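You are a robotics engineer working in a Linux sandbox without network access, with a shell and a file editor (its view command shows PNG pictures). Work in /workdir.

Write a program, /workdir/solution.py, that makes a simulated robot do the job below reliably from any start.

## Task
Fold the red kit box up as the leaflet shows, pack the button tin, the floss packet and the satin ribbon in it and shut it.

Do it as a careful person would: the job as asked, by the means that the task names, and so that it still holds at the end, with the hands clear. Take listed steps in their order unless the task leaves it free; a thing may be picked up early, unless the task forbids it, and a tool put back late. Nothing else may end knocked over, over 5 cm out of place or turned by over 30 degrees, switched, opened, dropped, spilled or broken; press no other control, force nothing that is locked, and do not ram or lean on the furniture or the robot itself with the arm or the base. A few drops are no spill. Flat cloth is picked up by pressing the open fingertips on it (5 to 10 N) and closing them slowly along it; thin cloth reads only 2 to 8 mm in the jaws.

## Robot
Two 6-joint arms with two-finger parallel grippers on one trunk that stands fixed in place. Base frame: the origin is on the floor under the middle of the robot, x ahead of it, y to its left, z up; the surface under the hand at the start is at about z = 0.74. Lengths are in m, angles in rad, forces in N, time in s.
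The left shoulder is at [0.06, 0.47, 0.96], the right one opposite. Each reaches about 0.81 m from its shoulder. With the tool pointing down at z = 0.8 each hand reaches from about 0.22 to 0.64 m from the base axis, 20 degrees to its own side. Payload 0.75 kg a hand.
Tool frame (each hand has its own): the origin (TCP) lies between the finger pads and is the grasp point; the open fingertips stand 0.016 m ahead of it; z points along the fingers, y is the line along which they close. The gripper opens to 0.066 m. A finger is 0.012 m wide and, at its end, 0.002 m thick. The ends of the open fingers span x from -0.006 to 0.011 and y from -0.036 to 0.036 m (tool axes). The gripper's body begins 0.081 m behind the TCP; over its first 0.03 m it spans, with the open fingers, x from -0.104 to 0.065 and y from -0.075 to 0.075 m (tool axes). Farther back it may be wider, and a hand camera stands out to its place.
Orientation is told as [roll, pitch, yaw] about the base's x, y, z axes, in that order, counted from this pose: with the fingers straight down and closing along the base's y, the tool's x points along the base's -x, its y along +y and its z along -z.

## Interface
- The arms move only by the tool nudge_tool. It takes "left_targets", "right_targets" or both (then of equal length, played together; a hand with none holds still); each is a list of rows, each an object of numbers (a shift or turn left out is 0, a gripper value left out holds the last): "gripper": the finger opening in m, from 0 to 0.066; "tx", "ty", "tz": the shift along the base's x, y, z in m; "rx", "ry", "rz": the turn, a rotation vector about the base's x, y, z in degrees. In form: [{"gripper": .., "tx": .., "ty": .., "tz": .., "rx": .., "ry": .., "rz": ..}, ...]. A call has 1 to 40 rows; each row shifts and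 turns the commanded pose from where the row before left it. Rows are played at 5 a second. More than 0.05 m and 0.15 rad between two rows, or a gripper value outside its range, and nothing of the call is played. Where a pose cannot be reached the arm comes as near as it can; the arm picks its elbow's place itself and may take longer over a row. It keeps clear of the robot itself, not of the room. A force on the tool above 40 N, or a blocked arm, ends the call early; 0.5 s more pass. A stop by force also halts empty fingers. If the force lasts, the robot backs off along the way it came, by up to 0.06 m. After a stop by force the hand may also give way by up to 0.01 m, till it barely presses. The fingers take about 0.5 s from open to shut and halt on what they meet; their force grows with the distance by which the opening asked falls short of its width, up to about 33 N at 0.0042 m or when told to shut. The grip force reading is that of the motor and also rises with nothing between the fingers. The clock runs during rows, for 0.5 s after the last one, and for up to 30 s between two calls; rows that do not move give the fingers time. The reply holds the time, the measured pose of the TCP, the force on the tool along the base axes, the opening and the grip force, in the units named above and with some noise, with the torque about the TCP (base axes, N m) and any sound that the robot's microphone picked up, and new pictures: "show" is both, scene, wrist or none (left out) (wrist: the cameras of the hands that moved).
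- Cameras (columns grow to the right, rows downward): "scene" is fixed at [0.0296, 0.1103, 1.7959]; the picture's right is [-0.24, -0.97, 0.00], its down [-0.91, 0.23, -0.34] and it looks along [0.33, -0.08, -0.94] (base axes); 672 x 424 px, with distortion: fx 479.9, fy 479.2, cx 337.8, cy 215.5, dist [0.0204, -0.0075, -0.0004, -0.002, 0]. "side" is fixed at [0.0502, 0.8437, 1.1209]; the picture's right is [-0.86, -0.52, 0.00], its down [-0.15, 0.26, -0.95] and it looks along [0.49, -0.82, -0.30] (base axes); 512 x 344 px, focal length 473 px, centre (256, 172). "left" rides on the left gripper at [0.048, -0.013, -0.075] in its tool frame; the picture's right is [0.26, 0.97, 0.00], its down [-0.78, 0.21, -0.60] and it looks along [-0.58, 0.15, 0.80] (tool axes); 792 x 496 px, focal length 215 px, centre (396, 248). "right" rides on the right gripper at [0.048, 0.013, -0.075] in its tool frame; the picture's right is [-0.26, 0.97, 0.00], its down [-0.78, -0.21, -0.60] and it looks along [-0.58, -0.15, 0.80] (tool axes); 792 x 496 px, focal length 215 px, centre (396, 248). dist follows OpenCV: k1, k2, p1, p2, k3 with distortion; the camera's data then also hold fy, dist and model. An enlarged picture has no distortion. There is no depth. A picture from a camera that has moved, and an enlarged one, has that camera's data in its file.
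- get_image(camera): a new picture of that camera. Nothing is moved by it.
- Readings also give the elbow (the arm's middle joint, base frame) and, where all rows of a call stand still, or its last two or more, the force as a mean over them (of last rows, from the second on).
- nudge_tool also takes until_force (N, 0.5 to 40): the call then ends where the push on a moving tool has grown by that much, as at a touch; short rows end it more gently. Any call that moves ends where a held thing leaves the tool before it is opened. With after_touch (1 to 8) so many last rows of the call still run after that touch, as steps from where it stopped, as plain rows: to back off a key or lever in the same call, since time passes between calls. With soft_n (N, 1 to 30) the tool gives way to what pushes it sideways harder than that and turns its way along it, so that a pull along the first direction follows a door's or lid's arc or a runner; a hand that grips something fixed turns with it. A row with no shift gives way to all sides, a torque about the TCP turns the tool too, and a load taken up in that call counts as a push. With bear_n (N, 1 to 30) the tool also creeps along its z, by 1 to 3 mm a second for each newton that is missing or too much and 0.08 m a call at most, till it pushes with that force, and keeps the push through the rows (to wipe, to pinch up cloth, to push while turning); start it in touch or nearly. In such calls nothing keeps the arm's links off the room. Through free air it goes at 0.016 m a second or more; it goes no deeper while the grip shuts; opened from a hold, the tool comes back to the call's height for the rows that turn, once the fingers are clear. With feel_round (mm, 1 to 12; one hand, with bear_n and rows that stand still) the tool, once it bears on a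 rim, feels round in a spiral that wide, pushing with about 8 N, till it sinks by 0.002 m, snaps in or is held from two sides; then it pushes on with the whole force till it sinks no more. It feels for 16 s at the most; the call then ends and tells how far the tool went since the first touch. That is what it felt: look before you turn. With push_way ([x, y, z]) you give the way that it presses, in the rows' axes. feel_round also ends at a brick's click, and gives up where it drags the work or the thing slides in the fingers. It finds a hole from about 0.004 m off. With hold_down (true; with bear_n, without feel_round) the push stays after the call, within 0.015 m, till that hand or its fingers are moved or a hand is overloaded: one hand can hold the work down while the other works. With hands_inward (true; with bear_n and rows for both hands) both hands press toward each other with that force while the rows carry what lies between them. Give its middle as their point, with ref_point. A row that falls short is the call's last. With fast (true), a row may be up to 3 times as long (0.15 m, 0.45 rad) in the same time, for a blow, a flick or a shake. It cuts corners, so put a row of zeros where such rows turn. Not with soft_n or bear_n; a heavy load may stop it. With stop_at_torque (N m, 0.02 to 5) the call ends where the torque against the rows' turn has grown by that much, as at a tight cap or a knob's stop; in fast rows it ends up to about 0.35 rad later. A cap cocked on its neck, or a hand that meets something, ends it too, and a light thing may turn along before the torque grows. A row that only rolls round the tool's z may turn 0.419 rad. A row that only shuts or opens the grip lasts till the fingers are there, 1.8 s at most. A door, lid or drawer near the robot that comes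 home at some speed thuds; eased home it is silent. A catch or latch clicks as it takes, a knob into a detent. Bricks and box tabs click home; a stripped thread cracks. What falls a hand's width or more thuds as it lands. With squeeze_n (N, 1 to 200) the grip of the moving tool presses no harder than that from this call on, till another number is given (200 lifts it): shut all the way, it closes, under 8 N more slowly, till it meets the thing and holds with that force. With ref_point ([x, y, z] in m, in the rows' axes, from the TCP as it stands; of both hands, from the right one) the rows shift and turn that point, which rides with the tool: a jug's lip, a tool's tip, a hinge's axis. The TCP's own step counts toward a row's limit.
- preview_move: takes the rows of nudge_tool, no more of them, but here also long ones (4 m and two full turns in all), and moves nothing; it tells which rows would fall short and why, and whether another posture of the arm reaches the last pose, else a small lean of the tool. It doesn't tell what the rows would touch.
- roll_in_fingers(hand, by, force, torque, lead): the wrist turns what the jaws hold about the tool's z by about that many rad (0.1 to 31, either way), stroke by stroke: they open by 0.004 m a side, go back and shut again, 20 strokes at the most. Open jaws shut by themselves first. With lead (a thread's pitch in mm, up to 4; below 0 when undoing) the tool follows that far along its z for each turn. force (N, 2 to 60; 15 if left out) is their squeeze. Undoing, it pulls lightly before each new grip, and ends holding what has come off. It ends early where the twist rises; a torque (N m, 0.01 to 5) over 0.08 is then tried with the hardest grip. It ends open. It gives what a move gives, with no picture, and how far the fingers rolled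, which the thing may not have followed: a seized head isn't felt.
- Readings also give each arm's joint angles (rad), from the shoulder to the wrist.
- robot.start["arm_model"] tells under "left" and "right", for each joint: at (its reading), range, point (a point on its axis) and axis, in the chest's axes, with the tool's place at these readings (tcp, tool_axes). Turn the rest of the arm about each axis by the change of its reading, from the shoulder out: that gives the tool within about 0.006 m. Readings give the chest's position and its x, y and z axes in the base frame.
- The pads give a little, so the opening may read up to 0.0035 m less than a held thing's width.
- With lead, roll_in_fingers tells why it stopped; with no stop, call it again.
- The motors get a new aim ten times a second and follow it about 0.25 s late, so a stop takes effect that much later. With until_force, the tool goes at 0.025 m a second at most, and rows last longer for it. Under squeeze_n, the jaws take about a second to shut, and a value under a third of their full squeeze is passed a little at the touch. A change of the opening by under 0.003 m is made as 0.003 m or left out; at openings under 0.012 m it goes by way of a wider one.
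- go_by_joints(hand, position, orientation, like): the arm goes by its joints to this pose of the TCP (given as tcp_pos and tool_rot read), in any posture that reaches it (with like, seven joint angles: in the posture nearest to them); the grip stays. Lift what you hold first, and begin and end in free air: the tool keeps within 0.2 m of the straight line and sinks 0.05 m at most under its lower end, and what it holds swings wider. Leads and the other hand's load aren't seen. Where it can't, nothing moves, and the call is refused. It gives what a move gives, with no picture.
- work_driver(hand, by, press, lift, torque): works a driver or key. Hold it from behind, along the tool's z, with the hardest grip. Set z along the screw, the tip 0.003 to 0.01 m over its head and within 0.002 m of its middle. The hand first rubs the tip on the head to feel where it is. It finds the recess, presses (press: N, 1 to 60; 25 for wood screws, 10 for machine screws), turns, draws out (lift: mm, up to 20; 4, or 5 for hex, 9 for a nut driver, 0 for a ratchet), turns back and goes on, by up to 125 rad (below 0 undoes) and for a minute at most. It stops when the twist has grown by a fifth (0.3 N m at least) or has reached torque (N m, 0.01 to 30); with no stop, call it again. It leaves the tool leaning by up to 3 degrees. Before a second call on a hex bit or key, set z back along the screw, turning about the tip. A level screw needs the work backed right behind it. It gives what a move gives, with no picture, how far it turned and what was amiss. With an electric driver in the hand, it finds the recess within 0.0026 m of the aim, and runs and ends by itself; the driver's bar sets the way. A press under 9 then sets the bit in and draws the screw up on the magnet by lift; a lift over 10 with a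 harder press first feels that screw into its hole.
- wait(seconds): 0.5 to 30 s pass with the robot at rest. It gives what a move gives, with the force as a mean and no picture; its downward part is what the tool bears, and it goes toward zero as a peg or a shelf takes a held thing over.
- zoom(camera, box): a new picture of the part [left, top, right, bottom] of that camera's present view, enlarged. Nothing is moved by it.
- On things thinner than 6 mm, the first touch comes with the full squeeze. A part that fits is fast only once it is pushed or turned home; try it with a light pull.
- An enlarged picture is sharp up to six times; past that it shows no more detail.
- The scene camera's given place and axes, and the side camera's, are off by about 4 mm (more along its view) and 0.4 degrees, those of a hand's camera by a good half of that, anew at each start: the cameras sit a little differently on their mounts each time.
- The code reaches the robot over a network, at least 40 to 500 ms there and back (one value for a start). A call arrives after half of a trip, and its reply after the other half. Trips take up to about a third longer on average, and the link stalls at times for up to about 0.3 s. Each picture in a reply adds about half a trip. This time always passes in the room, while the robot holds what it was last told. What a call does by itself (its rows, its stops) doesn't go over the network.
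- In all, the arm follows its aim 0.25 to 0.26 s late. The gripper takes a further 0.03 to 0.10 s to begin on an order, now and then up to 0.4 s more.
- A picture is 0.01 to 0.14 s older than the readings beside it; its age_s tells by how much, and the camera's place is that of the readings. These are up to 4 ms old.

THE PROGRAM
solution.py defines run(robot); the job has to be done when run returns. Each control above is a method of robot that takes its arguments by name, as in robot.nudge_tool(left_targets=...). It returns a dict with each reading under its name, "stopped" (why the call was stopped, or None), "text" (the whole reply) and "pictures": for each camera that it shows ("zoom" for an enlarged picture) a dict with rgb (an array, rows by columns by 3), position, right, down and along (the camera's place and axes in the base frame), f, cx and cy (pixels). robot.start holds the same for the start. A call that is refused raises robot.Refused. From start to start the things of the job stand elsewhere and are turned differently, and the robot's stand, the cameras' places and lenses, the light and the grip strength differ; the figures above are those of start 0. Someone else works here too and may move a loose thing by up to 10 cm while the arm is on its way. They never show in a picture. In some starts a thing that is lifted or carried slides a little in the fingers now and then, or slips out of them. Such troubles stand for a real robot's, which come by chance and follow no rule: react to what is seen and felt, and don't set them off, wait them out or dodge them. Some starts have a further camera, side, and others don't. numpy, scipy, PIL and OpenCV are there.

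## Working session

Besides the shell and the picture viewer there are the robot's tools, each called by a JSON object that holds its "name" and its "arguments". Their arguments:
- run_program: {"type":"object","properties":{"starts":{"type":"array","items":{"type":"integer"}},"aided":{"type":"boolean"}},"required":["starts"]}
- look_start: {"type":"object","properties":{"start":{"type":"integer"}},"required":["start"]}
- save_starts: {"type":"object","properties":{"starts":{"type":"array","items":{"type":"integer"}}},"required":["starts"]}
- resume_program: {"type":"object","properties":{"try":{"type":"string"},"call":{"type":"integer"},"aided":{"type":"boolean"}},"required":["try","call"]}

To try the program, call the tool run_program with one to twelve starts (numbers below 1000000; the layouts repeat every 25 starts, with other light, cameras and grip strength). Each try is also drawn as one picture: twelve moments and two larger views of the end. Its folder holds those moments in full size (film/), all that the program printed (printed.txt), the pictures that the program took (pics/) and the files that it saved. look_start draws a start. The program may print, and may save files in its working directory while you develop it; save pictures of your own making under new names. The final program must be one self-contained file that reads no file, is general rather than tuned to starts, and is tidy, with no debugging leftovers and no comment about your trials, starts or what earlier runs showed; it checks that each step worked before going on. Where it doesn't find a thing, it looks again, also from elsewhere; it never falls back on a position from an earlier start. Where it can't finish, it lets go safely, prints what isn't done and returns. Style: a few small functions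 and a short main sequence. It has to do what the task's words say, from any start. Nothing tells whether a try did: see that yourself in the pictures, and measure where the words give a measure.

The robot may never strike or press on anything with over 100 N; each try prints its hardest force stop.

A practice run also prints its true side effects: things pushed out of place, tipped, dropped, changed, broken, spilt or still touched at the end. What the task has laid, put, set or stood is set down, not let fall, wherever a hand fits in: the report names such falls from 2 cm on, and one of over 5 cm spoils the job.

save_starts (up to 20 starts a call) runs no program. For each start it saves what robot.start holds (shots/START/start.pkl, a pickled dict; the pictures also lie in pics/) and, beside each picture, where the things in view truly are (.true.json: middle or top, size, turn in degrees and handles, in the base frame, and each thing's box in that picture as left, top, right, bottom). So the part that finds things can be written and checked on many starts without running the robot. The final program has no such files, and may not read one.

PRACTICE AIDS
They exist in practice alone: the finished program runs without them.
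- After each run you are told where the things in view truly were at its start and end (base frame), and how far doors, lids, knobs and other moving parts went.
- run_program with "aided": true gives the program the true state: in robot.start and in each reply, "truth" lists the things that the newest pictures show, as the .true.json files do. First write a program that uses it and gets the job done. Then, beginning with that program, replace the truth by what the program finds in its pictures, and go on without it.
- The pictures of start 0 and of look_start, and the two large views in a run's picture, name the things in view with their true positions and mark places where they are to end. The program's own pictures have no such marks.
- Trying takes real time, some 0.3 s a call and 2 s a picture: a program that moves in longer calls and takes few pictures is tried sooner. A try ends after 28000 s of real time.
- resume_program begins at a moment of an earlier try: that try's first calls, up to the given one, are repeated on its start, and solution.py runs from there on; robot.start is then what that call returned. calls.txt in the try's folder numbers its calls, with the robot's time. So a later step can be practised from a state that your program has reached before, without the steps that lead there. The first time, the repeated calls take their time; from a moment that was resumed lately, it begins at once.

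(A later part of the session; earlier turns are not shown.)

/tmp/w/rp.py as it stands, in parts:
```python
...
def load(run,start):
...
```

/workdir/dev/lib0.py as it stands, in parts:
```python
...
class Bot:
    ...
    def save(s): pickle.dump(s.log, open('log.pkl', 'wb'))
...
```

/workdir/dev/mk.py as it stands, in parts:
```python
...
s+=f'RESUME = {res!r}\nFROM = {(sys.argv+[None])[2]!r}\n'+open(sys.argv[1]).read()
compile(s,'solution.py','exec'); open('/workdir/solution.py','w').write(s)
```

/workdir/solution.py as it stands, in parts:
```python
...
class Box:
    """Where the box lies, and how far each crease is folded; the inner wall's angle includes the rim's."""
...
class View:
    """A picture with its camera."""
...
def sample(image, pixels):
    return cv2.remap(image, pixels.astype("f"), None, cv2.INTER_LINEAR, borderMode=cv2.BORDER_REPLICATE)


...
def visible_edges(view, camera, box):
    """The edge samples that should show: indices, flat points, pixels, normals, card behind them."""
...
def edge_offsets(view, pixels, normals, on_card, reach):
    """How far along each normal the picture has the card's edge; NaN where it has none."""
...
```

```bash
cd /workdir; grep "left the tool" runs/0[0-6]*/printed.txt | cut -c1-100; echo; for r in 073_start97 073_start99 078_start93 083_start179; do echo == $r; cat runs/$r/printed.txt | cut -c1-140; done; grep -n "Slip" src/*.py; cat dev/harness.py
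```

```text
runs/051_start6/printed.txt:  #440 !! stopped in row 5 (left hand): the held thing left the tool; th
runs/051_start6/printed.txt:Trouble: stopped in row 5 (left hand): the held thing left the tool; the
runs/055_start4/printed.txt:  #193 !! stopped in row 30 (left hand): the held thing left the tool; t
runs/055_start4/printed.txt:Trouble: stopped in row 30 (left hand): the held thing left the tool; th
runs/056_start26/printed.txt:  #234 !! stopped in row 2 (left hand): the held thing left the tool; t
runs/056_start26/printed.txt:Trouble: stopped in row 2 (left hand): the held thing left the tool; th
runs/056_start31/printed.txt:  #188 !! stopped in row 4 (right hand): the held thing left the tool; 
runs/056_start31/printed.txt:Trouble: stopped in row 4 (right hand): the held thing left the tool; t
runs/057_start29/printed.txt:  #194 !! stopped in row 5 (left hand): the held thing left the tool; t
runs/057_start29/printed.txt:Trouble: stopped in row 5 (left hand): the held thing left the tool; th
runs/059_start21/printed.txt:Trouble: stopped in row 2 (left hand): the held thing left the tool; th
runs/059_start21/printed.txt:Trouble: stopped in row 27 (left hand): the held thing left the tool; t
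runs/059_start21/printed.txt:Trouble: stopped in row 27 (left hand): the held thing left the tool; t
runs/059_start21/printed.txt:Trouble: stopped in row 27 (left hand): the held thing left the tool; t
runs/064_start38/printed.txt:  #188 !! stopped in row 5 (left hand): the held thing left the tool; t
runs/064_start43/printed.txt:  #238 !! stopped in row 2 (left hand): the held thing left the tool; t
runs/064_start46/printed.txt:  #331 !! stopped in row 13 (left hand): the held thing left the tool; 
runs/064_start46/printed.txt:Trouble: stopped in row 13 (left hand): the held thing left the tool; t
runs/065_start31/printed.txt:    raise Slip(stop) if "left the tool" in stop else Trouble(stop)
runs/067_start70/printed.txt:  #327 !! stopped in row 6 (left hand): the held thing left the tool; t
runs/067_start70/printed.txt:Trouble: stopped in row 6 (left hand): the held thing left the tool; th
runs/067_start78/printed.txt:  #208 !! stopped in row 12 (left hand): the held thing left the tool; 
runs/068_start24/printed.txt:Trouble: stopped in row 10 (left hand): the held thing left the tool; t
runs/069_start1/printed.txt:  #345 !! stopped in row 5 (left hand): the held thing left the tool; th
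runs/069_start1/printed.txt:Trouble: stopped in row 5 (left hand): the held thing left the tool; the

== 073_start97
Trouble: stopped in row 6 (left hand): the held thing left the tool; the commanded pose is now the measured one
The box is folded, packed and shut.
== 073_start99
Trouble: stopped in row 9 (left hand): the held thing left the tool; the commanded pose is now the measured one
Trouble: the left hand can't reach [281. 273. 851.]
Trouble: the left hand can't reach [281. 273. 851.]
Trouble: the left hand can't reach [281. 273. 851.]
Trouble: the left hand can't reach [281. 273. 851.]
Not done: fold the near side, fold the far side, turn the front ears in, crease the inner wall, crease the front wall, lock the front wall, 
== 078_start93
Trouble: stopped in row 5 (left hand): the held thing left the tool; the commanded pose is now the measured one
The box is folded, packed and shut.
== 083_start179
Trouble: stopped in row 2 (left hand): the held thing left the tool; the commanded pose is now the measured one
Trouble: the box isn't where it should be
Trouble: the box isn't where it should be
Trouble: the box isn't where it should be
Trouble: the box isn't where it should be
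Not done: lock the front wall, turn the far back ear in, turn the near back ear in, fold the back wall, fold the far wing, fold the near win
src/a_geom.py:23:class Slip(Trouble):
src/b_arm.py:202:            raise Slip(stop) if "left the tool" in stop else Trouble(stop)
src/f_fold.py:267:    with suppress(Slip):
src/f_fold.py:271:            with suppress(Slip):

# ======================= DEV HARNESS =======================
import pickle, traceback, base64, inspect, time
np.set_printoptions(precision=1, suppress=True, linewidth=220)
def short_name(n, side):
    n = n[12:]; r, l = ('near', 'far') if side > 0 else ('far', 'near')
    n = n.replace('right', r).replace('left', l).replace('lid wing', 'wing')
    return {'front wall': 'front', 'wall top': 'rim', 'inner wall': 'inner', 'back wall': 'back', 'lid flap': 'flap'}.get(n, n)
class Proxy:
    def __init__(s, robot): s.r = robot; s.start = robot.start; s.Refused = robot.Refused; s.n = 0; s.truth = robot.start.get('truth'); s.last = robot.start; s.snaps = {}; s.looks = []; s.calls = []; s.known = {}
    def __getattr__(s, name):
        def f(**kw):
            r = getattr(s.r, name)(**kw); s.n += 1
            if r.get('pictures'): s.truth = r.get('truth'); s.known.update({t['name']: t for t in s.truth or []})
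            if 'clock' in r: s.last = r
            s.calls.append((s.n, name, kw, {k: v for k, v in r.items() if k != 'pictures'}))
            if r.get('heard') or r['stopped']: print(f'  #{s.n} !!', (r['stopped'] or '')[:150], r.get('heard') or '', where())
            return r
        return f
def where(): return '<'.join([s.function for s in inspect.stack(0)[2:9] if s.function not in ('send', 'go', 'play', 'f', 'look', 'survey', 'persist', 'run', '<lambda>')][:3])
def true_box(job):
    side = job.side; T = job.robot.truth or []; ang = dict(job.box.angles); piv = {}; c = None
    for t in T:
        if t['name'] == 'red kit box': c = t
        elif 'now' in t and t['name'].startswith('red kit box'):
            n = short_name(t['name'], side)
            if n in PANELS: piv[n] = 1000 * np.array(t['pivot'])
    for k, t in job.robot.known.items():
        if 'now' in t and k.startswith('red kit box'): ang[short_name(k, side)] = t['now']
    if 'red kit box inner wall' in job.robot.known: ang['inner'] += ang['rim']
    G = getattr(job, 'G', np.eye(4)); b0 = Box(inv(G) @ job.box.frame, ang)
    def f(x):
        b = shifted(b0, x); e = [x * 1e-3]
        if c: e.append(b.frame[:2, 3] - 1000 * np.array(c['centre'][:2]))
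        for n, p in piv.items():
            e.append(np.cross(p - b.spot(n, 0, 0), b.way(np.cross(PANELS[n][1], Z), n)) * (1 if PANELS[n][0] == 'base' or abs(ang[PANELS[n][0]]) < 2 else 0.3))
        return np.concatenate(e)
    return Box(G @ shifted(b0, least_squares(f, np.zeros(3)).x).frame, ang), c, set(piv)
def abbr(n): return ''.join(w[0] for w in n.split()) if ' ' in n else n
def place_of(b): return f"({b.frame[0,3]:.0f},{b.frame[1,3]:.0f},{b.yaw:.1f})"
def brief(b): return place_of(b) + ' ' + ' '.join(f"{abbr(n)}={a:.0f}" for n, a in b.angles.items() if abs(a) > 1.5)
_look, _agreement, _play, _find_item, _persist, _adjust = look, agreement, play, find_item, persist, adjust
LAST = {}; VERB = [0]
def agreement(view, box):
    LAST.update(view=view, box=box, agree=_agreement(view, box)); return LAST['agree']
def look(job, arm, *creases, doubt=3):
    belief = (job.box.frame, dict(job.box.angles)); LAST.pop('agree', None)
    try: _look(job, arm, *creases, doubt=doubt)
    finally:
        if 'agree' in LAST:
            e = LAST['box']; b, c, seen = true_box(job); d = e.frame[:2, 3] - b.frame[:2, 3]
            job.robot.looks.append(dict(n=job.robot.n, arm=arm.name, camera=LAST['view'].camera, creases=creases, belief=belief, true=(b.frame, dict(b.angles)), seen=seen, doubt=doubt))
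            odd = norm(d) > 3 or abs(e.yaw - b.yaw) > 1.2
            print(f'  #{job.robot.n} {"F" if arm is job.front else "L"}', *(f'{abbr(n)} {e.angles[n]:.0f}/{b.angles[n]:.0f}' for n in creases + ('flap',) * ('lid' in creases)), place_of(e) if odd or not creases else '',
                  f'ERR {d} {e.yaw - b.yaw:.1f}' if odd else '', f"a={LAST['agree']:.2f}" if LAST['agree'] < 0.7 else '', f"tilt {c['tilt']}" if c and c['tilt'] else '')
def adjust(job, shots):
    LAST['cal'] = (len(shots), round(_adjust(job, shots), 1)); return LAST['cal'][1]
def find_item(view, name, *a):
    p = _find_item(view, name, *a); r = JOB.robot; t = r.known.get(name); w = where(); tp = t and carry(getattr(JOB, 'G', np.eye(4)), 1000 * np.array(t['centre']))
    e = p[:2] - tp[:2] if t and p is not None else None
    if not {'clear_table', 'check_contents'} & set(w.split('<')[:2]) and 'contents_show' not in w or (e is not None and norm(e) > 12):
        print(f'  #{r.n} {name.split()[1]}', p if p is None else p.round(), f'err {e}' if e is not None and norm(e) > 2.5 else '', f"true {tp} {t['yaw']} tilt {t['tilt']}" if t and (p is None or t['tilt']) else '', w.replace('sight<', '').split('<')[0])
    return p
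def play(plans, **o):
    try: _play(plans, **o)
    finally:
      for self in plans:
        r = self.robot.last; e = self.tool[:3, 3] - self.goal[:3, 3]
        if VERB[0]: print(f"#{self.robot.n} t={r['clock']:.0f} {self.name[0]} {where()} err{e} rot{rotation_between(self.goal, self.tool)} F{np.array(r[self.name+'_wrist_force'])} w={self.opening:.1f}")
def snap(job, name):
    st = {k: v for k, v in job.__dict__.items() if k not in ('robot', 'arms', 'box')}
    job.robot.snaps[name] = (job.robot.n, pickle.dumps((st, [{k: v for k, v in a.__dict__.items() if k not in ('robot', 'other')} for a in job.arms], job.box.frame, job.box.angles)))
def restore(job, n, blob):
    st, arms, frame, angles = pickle.loads(base64.b64decode(blob)); job.__dict__.update(st); job.box = Box(frame, angles); job.robot.n = n
    for a, d in zip(job.arms, arms): a.__dict__.update(d)
NAMES = 'cal near far ears front inner stand lock fear near_ear back7 fwing nwing flap back tin floss ribbon shut'.split()
def steps(job, last=None):
    for name, (_, place, step) in list(zip(NAMES, STEPS))[NAMES.index(FROM) + 1 if FROM in NAMES else 0:]:
        if not persist(job, place, step): print('GAVE UP', name); break
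        if name == 'cal': job.G = job.box.frame @ inv(true_box(job)[0].frame); print('  cal', LAST['cal'], 'side', job.side, place_of(job.box), 'G', job.box.frame[:2, 3] - carry(inv(job.G), job.box.frame[:3, 3])[:2])
        snap(job, name); print(f'== {name} #{job.robot.n} t={job.robot.last["clock"]:.0f}')
        if name == last: return
    let_go(job); job.scene(); print('END', brief(true_box(job)[0]), f't={job.robot.last["clock"]:.0f}')
def tip_in_box(job, arm, finger=None):
    T = arm.tool; return carry(inv(job.box.frame), T[:3, 3] + fingertip(T[:3, :3], arm.opening, finger, [-Z])) + [0, 0, CARD / 2]
def force(job, arm): return inv(job.box.frame)[:3, :3] @ job.robot.last[arm.name + '_wrist_force']
def run(robot):
    global JOB
    robot = Proxy(robot); JOB = job = Job(robot)
    try:
        if RESUME: restore(job, *min(RESUME, key=lambda r: norm(np.subtract(r[0], robot.start['left_joint angles'] + robot.start['right_joint angles'])))[1:])
        if RESUME: snap(job, 'resumed')
        script(job)
    except Exception: print(traceback.format_exc())
    pickle.dump((robot.snaps, robot.looks, robot.calls), open('dev.pkl', 'wb'))
    print('\n' * 3000)
```

```bash
cd /workdir; for f in $(grep -l "DROP" runs/*/printed.txt); do echo $f; sed -n '/DROP/,$p' $f | grep -v '^ *$' | grep "DROP\|LAST\|Trouble\|GAVE\|==" | cut -c1-150; done; cat src/h_shut.py; ls runs | grep "^09[2-8]" | tr '\n' ' '
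```

```text
runs/069_start1/printed.txt
  DROP floss packet 105 [  0. 125.   8.] yaw 57.0 tilt 0
Trouble: forced
== floss #413 t=1296
  DROP satin ribbon 109 [  17. -149.   27.] yaw -122.0 tilt 14
Trouble: forced
Trouble: the box isn't where it should be
Trouble: the box isn't where it should be
Trouble: the box isn't where it should be
Trouble: the box isn't where it should be
GAVE UP ribbon
  LAST button tin [31. 23. 10.] 0
  LAST floss packet [-27.  16.  10.] 0
  LAST satin ribbon [  23. -157.   10.] 0
runs/069_start11/printed.txt
  DROP button tin 83 [ 31. 122.  39.] yaw -40.0 tilt 90
Trouble: forced
Trouble: can't find the button tin
Trouble: can't find the button tin
Trouble: can't find the button tin
Trouble: can't find the button tin
GAVE UP tin
  LAST button tin [ -3. 146.  34.] 90
  LAST floss packet [-93. 436.   8.] 0
  LAST satin ribbon [  71. -419.    8.] 0
runs/069_start21/printed.txt
  DROP button tin 74 [100. 152.   8.] yaw 22.0 tilt 180
Trouble: forced
== tin #417 t=1224
  DROP floss packet 126 [-19. 146.   8.] yaw -60.0 tilt 0
Trouble: forced
== floss #458 t=1314
  DROP satin ribbon 61 [ 18. -84.  30.] yaw -162.0 tilt 65
Trouble: forced
Trouble: the satin ribbon can't be moved
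Trouble: the satin ribbon can't be moved
Trouble: the satin ribbon can't be moved
Trouble: the satin ribbon can't be moved
GAVE UP ribbon
  LAST button tin [24. 34. 10.] 180
  LAST floss packet [-34.  23.  10.] 0
  LAST satin ribbon [ 17. -83.  30.] 65
runs/069_start24/printed.txt
  DROP button tin 57 [ 62. 393.   8.] yaw -1.0 tilt 0
Trouble: forced
== tin #404 t=1126
  DROP floss packet 124 [-48. 142.   8.] yaw -70.0 tilt 0
Trouble: forced
== floss #448 t=1226
  DROP satin ribbon 58 [  9. -90.  17.] yaw -115.0 tilt 19
Trouble: forced
== ribbon #489 t=1313
Trouble: the lid doesn't stay shut
Trouble: the lid doesn't stay shut
Trouble: the lid doesn't stay shut
Trouble: the lid doesn't stay shut
Trouble: the lid doesn't stay shut
GAVE UP shut
  LAST button tin [27. 24. 10.] 180
  LAST floss packet [-34.  14.  10.] 0
  LAST satin ribbon [ 13. -47.  10.] 0
runs/069_start3/printed.txt
  DROP button tin 117 [ 25. 148.   8.] yaw -60.0 tilt 0
Trouble: forced
== tin #397 t=1099
  DROP floss packet 121 [ 23. 130.  33.] yaw -68.0 tilt 39
Trouble: forced
== floss #459 t=1228
  DROP satin ribbon 149 [  25. -180.   11.] yaw 178.0 tilt 1
Trouble: forced
== ribbon #500 t=1312
== shut #573 t=1603
  LAST button tin [24. 35. 10.] 0
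  LAST floss packet [-34.  26.  10.] 0
  LAST satin ribbon [ 16. -42.  10.] 0
runs/069_start5/printed.txt
  DROP button tin 39 [-27. -57.  22.] yaw 99.0 tilt 90
Trouble: forced
Trouble: can't find the button tin
Trouble: can't find the button tin
Trouble: can't find the button tin
Trouble: can't find the button tin
GAVE UP tin
  LAST button tin [-11. -49.  22.] 90
  LAST floss packet [  60. -528.    8.] 0
  LAST satin ribbon [ 89. 403.   8.] 0
runs/069_start7/printed.txt
  DROP button tin 139 [112. 148.   8.] yaw -120.0 tilt 0
Trouble: forced
== tin #383 t=1245
  DROP floss packet 105 [  4. 123.  35.] yaw -58.0 tilt 45
Trouble: forced
Trouble: the box isn't where it should be
== floss #454 t=1424
  DROP satin ribbon 22 [-12. -42.  19.] yaw 46.0 tilt 156
Trouble: forced
Trouble: can't find the satin ribbon
Trouble: can't find the satin ribbon
Trouble: can't find the satin ribbon
Trouble: can't find the satin ribbon
GAVE UP ribbon
  LAST button tin [30. 34. 10.] 0
  LAST floss packet [-28.  24.  10.] 0
  LAST satin ribbon [-11. -41.  19.] 156
runs/069_start9/printed.txt
  DROP button tin 30 [33. -6. 10.] yaw 17.0 tilt 0
Trouble: forced
== tin #356 t=1070
  DROP floss packet 150 [   5. -172.   11.] yaw -131.0 tilt 0
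Trouble: forced
Trouble: the box isn't where it should be
Trouble: the box isn't where it should be
Trouble: the box isn't where it should be
Trouble: the box isn't where it should be
GAVE UP floss
  LAST button tin [37. -4. 10.] 0
  LAST floss packet [   8. -184.   10.] 0
  LAST satin ribbon [ 82. 313.   8.] 0
runs/070_start1/printed.txt
  DROP satin ribbon 111 [  17. -118.   19.] yaw 29.0 tilt 17
Trouble: forced
Trouble: the box isn't where it should be
== ribbon #434 t=1325
Trouble: the back wall doesn't come up
Trouble: the back wall doesn't come up
Trouble: the back wall doesn't come up
Trouble: the back wall doesn't come up
Trouble: the back wall doesn't come up
GAVE UP shut
  LAST button tin [35. 25. 10.] 0
  LAST floss packet [-27.  14.  10.] 0
  LAST satin ribbon [ 20. -45.  10.] 0
runs/070_start22/printed.txt
  DROP button tin 195 [   5. -242.   10.] yaw -129.0 tilt 0
Trouble: forced
Trouble: the box isn't where it should be
Trouble: the box isn't where it should be
Trouble: the box isn't where it should be
Trouble: the box isn't where it should be
GAVE UP tin
  LAST button tin [   5. -222.   10.] 0
  LAST floss packet [  60. -420.    8.] 0
  LAST satin ribbon [128. 376.   8.] 0
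runs/070_start24/printed.txt
  DROP satin ribbon 137 [  25. -169.   11.] yaw -100.0 tilt 1
Trouble: forced
== ribbon #436 t=1157
Trouble: the back wall doesn't come up
Trouble: the back wall doesn't come up
Trouble: the back wall doesn't come up
Trouble: the back wall doesn't come up
Trouble: the back wall doesn't come up
GAVE UP shut
  LAST button tin [28. 27. 10.] 0
  LAST floss packet [-32.  18.  10.] 0
  LAST satin ribbon [ 17. -43.  10.] 0
runs/070_start5/printed.txt
  DROP button tin 119 [  -2. -139.   10.] yaw 72.0 tilt 0
Trouble: forced
Trouble: the box isn't where it should be
Trouble: the box isn't where it should be
Trouble: the box isn't where it should be
Trouble: the box isn't where it should be
GAVE UP tin
  LAST button tin [  -2. -119.   10.] 0
  LAST floss packet [  76. -512.    8.] 0
  LAST satin ribbon [ 35. 419.   8.] 0
runs/070_start7/printed.txt
  DROP satin ribbon 219 [ 145. -244.    8.] yaw 23.0 tilt 180
Trouble: forced
Trouble: can't find the satin ribbon
Trouble: can't find the satin ribbon
Trouble: can't find the satin ribbon
Trouble: can't find the satin ribbon
GAVE UP ribbon
  LAST button tin [27. 32. 10.] 0
  LAST floss packet [-31.  22.  10.] 0
  LAST satin ribbon [ 144. -246.    8.] 180
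runs/070_start9/printed.txt
  DROP button tin 110 [ 246. -396.    8.] yaw 138.0 tilt 0
Trouble: forced
Trouble: the box isn't where it should be
== tin #449 t=1283
  DROP floss packet 230 [  35. -231.   20.] yaw 129.0 tilt 90
Trouble: forced
Trouble: can't find the floss packet
Trouble: can't find the floss packet
Trouble: can't find the floss packet
Trouble: can't find the floss packet
GAVE UP floss
  LAST button tin [ 32. -27.  10.] 180
  LAST floss packet [  34. -231.   20.] 90
  LAST satin ribbon [ 64. 321.   8.] 0


# ---------------------------------------------------------------- shutting

def across_hinge(box, lid):
    """Pose and opening with one fingertip on the upright back wall and the other on the lid."""
    box = box.folded({"back": 90, "lid": lid})
    return spanning(box, box.spot("lid", 0, 50, -CARD / 2), box.spot("back", 0, 38, -CARD / 2))


def lower_lid(job, start, stop):
    follow(job.rear, [across_hinge(job.box, a) for a in np.arange(start, stop + 1, 2)])


def tuck_flap(job):
    """Bend the flap in, and keep it so till its edge is down behind the front wall."""
    arm, box, R = job.front, job.box, job.box.axes((0, 52), Y)

    def at(y, z):
        return pose(carry(box.frame, (0, y, z)) - fingertip(R, SHUT), R)

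    arm.go(pose(box.way(35 * Y)) @ arm.goal, at(128, 112), at(84, 98), at(70, 92), at(63, 86))
    tips, lids = np.linspace((63, 86), (70, 66), 14), np.linspace(68, 83, 14)
    play({arm: sum((arm.step(arm.solve(at(*tip))) for tip in tips), []),
          job.rear: sum((job.rear.step(job.rear.solve(across_hinge(box, a)[0])) for a in lids), [])})
    arm.go(at(120, 95))


def bring_lid_over(job):
    """One hand brings the lid over, while the other keeps the box from sliding away and tucks the flap in."""
    arm, backstop = job.rear, touching(job.box, "front", 0, 40, job.box.axes((0, 45), Y), SHUT)
    job.fly(job.front, pose(job.box.way(15 * Y)) @ backstop, SHUT)
    job.front.go(backstop)
    behind = pose(job.box.way(-14 * Y)) @ across_hinge(job.box, 14)[0]
    if job.box.angles["back"] < 65:
        raise_back_wall(job)
        arm.go(pose(job.box.way(-14 * Y)) @ arm.goal)
        follow(arm, [(behind, OPEN)])
    else:
        job.fly(arm, pose(job.box.way(-40 * Y)) @ behind, OPEN)
    job.box.angles.update(back=84, lid=57, flap=90)
    lower_lid(job, 14, 68)
    tuck_flap(job)
    lower_lid(job, 83, 93)
    job.robot.wait(seconds=15)
    arm.go(*(pose(job.box.way(step)) @ arm.goal for step in ((0, -15, 15), (0, -100, 90))))
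    job.robot.wait(seconds=5)


def lid_gap(job):
    """By how many degrees the lid is seen to stand open."""
    survey(job, job.front, "back", "lid", doubt=6)
    return 180 - job.box.angles["back"] - job.box.angles["lid"]


def contents_show(job):
    view = job.view(job.front)
    return any(find_item(view, name) is not None for name in (TIN, FLOSS))


def check_contents(job):
    """Pack again whatever is seen to lie outside the box."""
    for arm in job.arms:
        park(arm)
    view = job.scene()
    for name in ITEMS:
        sight(job, view, name)
        pack(job, name)


def shut(job):
    if job.box.angles["lid"] < 30:
        check_contents(job)
        park(job.rear)
        survey(job, job.front)
        bring_lid_over(job)
    for attempt in range(5):
        park(job.rear)
        gap = lid_gap(job)
        if gap > 10 or contents_show(job):
            bring_lid_over(job)
        elif gap > 4:
            press(job, job.front, (0, 62, 52), job.box.axes((0, 20), Y), -10 * Z)
        else:
            return
    raise Trouble("the lid doesn't stay shut")
092_start199 092_start200 092_start201 092_start202 092_start203 092_start204 092_start205 092_start206 092_start207 092_start208 092_start209 092_start210 095_start200 096_start203 097_start200 098_start182 098_start195 098_start200 098_start201 098_start203 098_start205 098_start207 098_start208 
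```

```bash
cd /workdir; cat > /tmp/w/ov221.py <<'E'
import pickle,json
exec(open('/workdir/solution.py').read())
from PIL import Image
L,_,_=pickle.load(open('/tmp/w/looks_099_221.pkl','rb')); ims=[]
for k in (468,489):
    l=L[k]; f=l['file']; v=View(dict(json.load(open(f[:-3]+'json')),rgb=np.array(Image.open(f).convert('RGB')))); v.camera=l['camera']; box=Box(*l['after'])
    _, _, pixels, normals, on_card = visible_edges(v, v.camera, box)
    beside = sample(v.votes, np.array([pixels - 4 * normals, pixels + 4 * normals]))
    plain = ~on_card & np.all(abs(beside) > 0.5, axis=0); ok=~np.isnan(edge_offsets(v, pixels, normals, on_card, 3))
    im=v.rgb.copy()
    for p,a,b,c in zip(pixels,plain,ok,on_card): cv2.circle(im,tuple(int(round(x)) for x in p),2,(0,255,0) if a and b else (255,0,255) if a else (0,255,255) if b else (255,255,255),-1)
    ims.append(im[:380]); print(plain.sum(),(plain&ok).sum(),on_card.sum(),(on_card&ok).sum())
Image.fromarray(np.hstack(ims)).save('/tmp/w/f.png')
E
python3 /tmp/w/ov221.py; python3 - <<'E'
import glob,pickle
for f in sorted(glob.glob('/workdir/runs/0[89]*/dev.pkl')):
    try: s=pickle.load(open(f,'rb'))[0]
    except Exception as e: continue
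    if 'back' in s: print(f.split('/')[-2], s['back'][0], end='; ')
E
```

```text
253 92 827 543
71 69 447 192
082_start21 422; 082_start3 366; 082_start5 364; 082_start9 374; 
```

View /tmp/w/f.png

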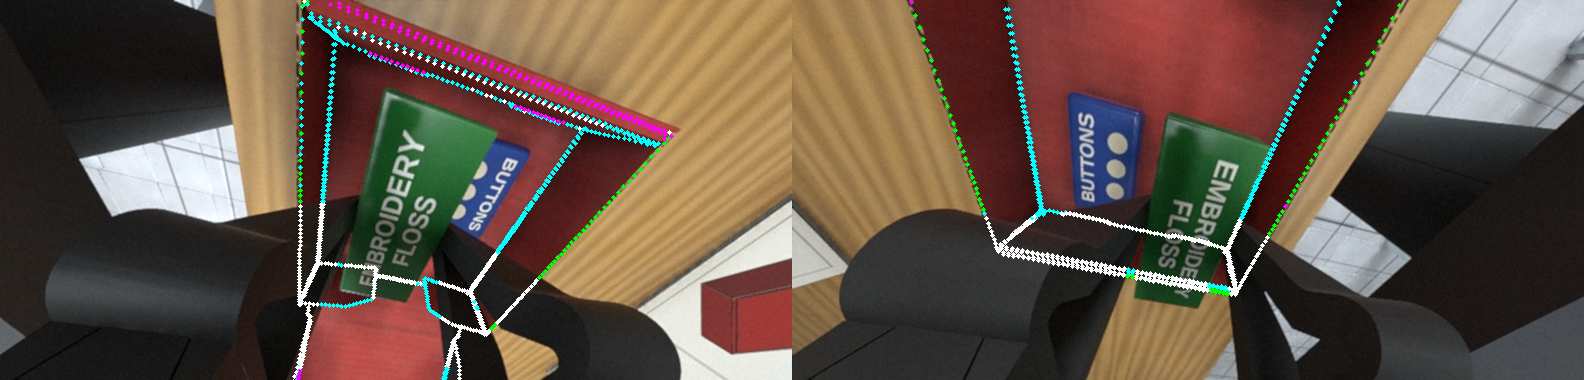

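```bash
cd /workdir; python3 - <<'E'
import glob,json
seen={}
for f in glob.glob('shots/*/pics/000_scene.true.json'):
    s=int(f.split('/')[1]); T=json.load(open(f)); T=T if isinstance(T,list) else T.get('things',T)
    if s%25 in seen: continue
    seen[s%25]=[(t['name'][:12],[round(1000*c) for c in (t.get('centre') or t.get('middle') or t.get('top'))[:2]]) for t in T if t['name'] in('button tin','floss packet','satin ribbon') or 'leaflet' in t['name']]
for k in sorted(seen): print(k,sorted(seen[k]))
E
cat dev/check.py | head -60; cat dev/all.py; grep -n "carry_to\|ITEMS\|job.items" src/[c-f]_*.py | grep -v d_vision
```

```text
0 [('button tin', [358, 318]), ('floss packet', [544, 387]), ('satin ribbon', [414, -467])]
1 [('button tin', [603, 357]), ('floss packet', [401, 294]), ('satin ribbon', [402, -429])]
2 [('button tin', [514, 343]), ('floss packet', [376, 350]), ('satin ribbon', [601, -417])]
3 [('button tin', [600, 381]), ('floss packet', [718, 427]), ('satin ribbon', [455, -302])]
4 [('button tin', [624, 293]), ('floss packet', [367, 383]), ('satin ribbon', [441, -322])]
5 [('button tin', [322, 495]), ('floss packet', [470, 531]), ('satin ribbon', [466, -221])]
6 [('button tin', [654, 322]), ('floss packet', [349, 343]), ('satin ribbon', [470, -402])]
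7 [('button tin', [623, 315]), ('floss packet', [488, 352]), ('satin ribbon', [565, -452])]
8 [('button tin', [320, 353]), ('floss packet', [385, 513]), ('satin ribbon', [573, -220])]
9 [('button tin', [652, 386]), ('floss packet', [439, 378]), ('satin ribbon', [473, -321])]
10 [('button tin', [686, 218]), ('floss packet', [600, 321]), ('satin ribbon', [487, -374])]
11 [('button tin', [302, 509]), ('floss packet', [311, 430]), ('satin ribbon', [435, -315])]
12 [('button tin', [398, 370]), ('floss packet', [618, 379]), ('satin ribbon', [612, -399])]
13 [('button tin', [398, 322]), ('floss packet', [551, 312]), ('satin ribbon', [589, -263])]
14 [('button tin', [565, 427]), ('floss packet', [479, 328]), ('satin ribbon', [589, -296])]
15 [('button tin', [605, 384]), ('floss packet', [398, 372]), ('satin ribbon', [328, -308])]
16 [('button tin', [407, 315]), ('floss packet', [259, 290]), ('satin ribbon', [542, -339])]
17 [('button tin', [321, 326]), ('floss packet', [513, 321]), ('satin ribbon', [508, -368])]
18 [('button tin', [317, 378]), ('floss packet', [580, 488]), ('satin ribbon', [601, -208])]
19 [('button tin', [442, 467]), ('floss packet', [669, 303]), ('satin ribbon', [460, -435])]
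20 [('button tin', [516, 443]), ('floss packet', [701, 288]), ('satin ribbon', [430, -344])]
21 [('button tin', [502, 416]), ('floss packet', [432, 320]), ('satin ribbon', [606, -411])]
22 [('button tin', [551, 361]), ('floss packet', [371, 367]), ('satin ribbon', [541, -362])]
23 [('button tin', [552, 338]), ('floss packet', [442, 335]), ('satin ribbon', [268, -306])]
24 [('button tin', [338, 310]), ('floss packet', [292, 423]), ('satin ribbon', [396, -279])]
"""offline kinematic + clearance check: python3 check.py side script"""
import sys,glob,pickle,inspect
from scipy.spatial import cKDTree
for f in sorted(glob.glob('/workdir/src/[a-y]_*.py')): exec(compile(open(f).read(),f,'exec'))
np.set_printoptions(precision=2, suppress=True, linewidth=200)
def boxpts(x,y,z,st=7):
    g=[np.linspace(a,b,2+int(abs(b-a)/st)) for a,b in (x,y,z)]; P=np.stack(np.meshgrid(*g),-1).reshape(-1,3)
    m=np.zeros(len(P),bool)
    for k,(a,b) in enumerate((x,y,z)): m|=(P[:,k]==a)|(P[:,k]==b)
    return P[m]
def finger(w,s):
    P=[]
    for d in np.r_[0:30:3,30:92:6]:
        k=min(d,65); P.append(boxpts((-3.5-.404*k,7.5+.25*k),(w/2-.35+.105*min(d,50),w/2+1.15+.445*min(d,58)),(16-d,16-d),5)*[1,s,1])
    return np.concatenate(P)
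def body(side): return np.concatenate([boxpts((-18,18),(-75,75),(-100,-75)),boxpts((36,62),(-13*side-12,-13*side+12),(-88,-62)),boxpts((-115,-60),(-25,25),(-140,-85)),boxpts((-60,-18),(-20,20),(-110,-90)),boxpts((-25,25),(-40,40),(-225,-100),10)])
BODY={s:body(s) for s in (1,-1)}; FING={}
def cloud(arm,q,w):
    T=arm.forward(q); w=round(w)
    if w not in FING: FING[w]=np.r_[finger(w,1),finger(w,-1)]
    wr=T[:3,3]-T[:3,2]*200; F=about_z(q[0])@about_y(q[1]+q[2])
    fore=boxpts((-25,25),(-35,35),(-300,0),14)@F.T+wr
    return carry(T,FING[w]),np.r_[carry(T,BODY[arm.side]),fore]
def panelpts(box):
    r,c=np.nonzero(BLANK[::8,::8]>=0); n=BLANK[::8,::8][r,c]; P=np.c_[c*4-400,r*4-400,0*r]; F=panel_frames(box)[n]
    return np.einsum('nij,nj->ni',F[:,:3,:3],P)+F[:,:3,3],n
NAMES=list(PANELS); CLOCK=[0]
_rows=Arm.rows
_step=Arm.step
def rows(self,path,speeds,seconds=0):
    self.log=getattr(self,'log',[])+list(path[::3])+[path[-1]]; return _rows(self,path,speeds,seconds)
def step(self,q):
    if inspect.stack(0)[1].function not in ('<genexpr>','bear'): self.log=getattr(self,'log',[])+[q]
    return _step(self,q)
Arm.step=step
def play(plans,**o):
    for a,r in plans.items(): send(a,r)
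def send(self,rows,**o):
    CLOCK[0]+=len(rows)*.2+.9; self.joints=self.planned
    w0=self.opening
    for r in rows:
        if 'gripper' in r: self.opening=max(1000*r['gripper'],HELD[0] if len(rows)==2 else 0)
    log=getattr(self,'log',[]); self.log=[]
    if not log or QUIET[0]: return
    other=[a for a in JOB.arms if a is not self][0]; tree=cKDTree(np.concatenate(cloud(other,other.planned,other.opening)))
    bp,bn=panelpts(JOB.box); up=bp[:,2]>TABLE+5; bp,bn=np.r_[bp[up],[[0,0,0]]],np.r_[bn[up],0]; bt=cKDTree(bp)
    m=dict(table=999,hand=999,leaf=999,slab=999); hitb=(999,''); hitf=(999,'')
    for k,q in enumerate(log):
        f,b=cloud(self,q,self.opening if k>len(log)/4 else w0); a=np.r_[f,b]
        m['table']=min(m['table'],b[:,2].min()-TABLE); m['hand']=min(m['hand'],tree.query(a[::2],distance_upper_bound=120)[0].min())
        l=a[(a[:,2]<TABLE+270)&(a[:,1]>-200)&(a[:,1]<450)]
        if len(l): m['leaf']=min(m['leaf'],(605+0.36*(l[:,2]-TABLE)-l[:,0]).min())
        m['slab']=min(m['slab'],np.hypot(np.maximum(a[:,0]-175,0),np.maximum(a[:,2]-835,0)).min())
        d,i=bt.query(b,distance_upper_bound=60); j=d.argmin()
        if d[j]<hitb[0]: hitb=(d[j],NAMES[bn[i[j]]])
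        d,i=bt.query(f,distance_upper_bound=60); j=d.argmin()
        if d[j]<hitf[0]: hitf=(d[j],NAMES[bn[i[j]]])
    Q=np.array(log); st=[s.function for s in inspect.stack()[1:5] if s.function not in ('<module>','main','play')]
    print(f"{'<'.join(st)[:38]:38s} {'F' if self is JOB.front else 'L'} n{len(rows):2d} q2<{Q[:,1].max():.2f} q4 {abs(Q[:,3]).max():.1f} q5 {Q[:,4].min():.2f}..{Q[:,4].max():.2f} q6 {abs(Q[:,5]).max():.1f} |",' '.join(f'{k} {v:.0f}' for k,v in m.items() if v<60),'|',*(f'{t} {h[1]} {h[0]:.0f}' for t,h in (('body',hitb),('fing',hitf)) if h[0]<25))
Arm.rows=rows; Arm.send=send; QUIET=[False]; HELD=[1.0]
def script(job): steps(job)
```

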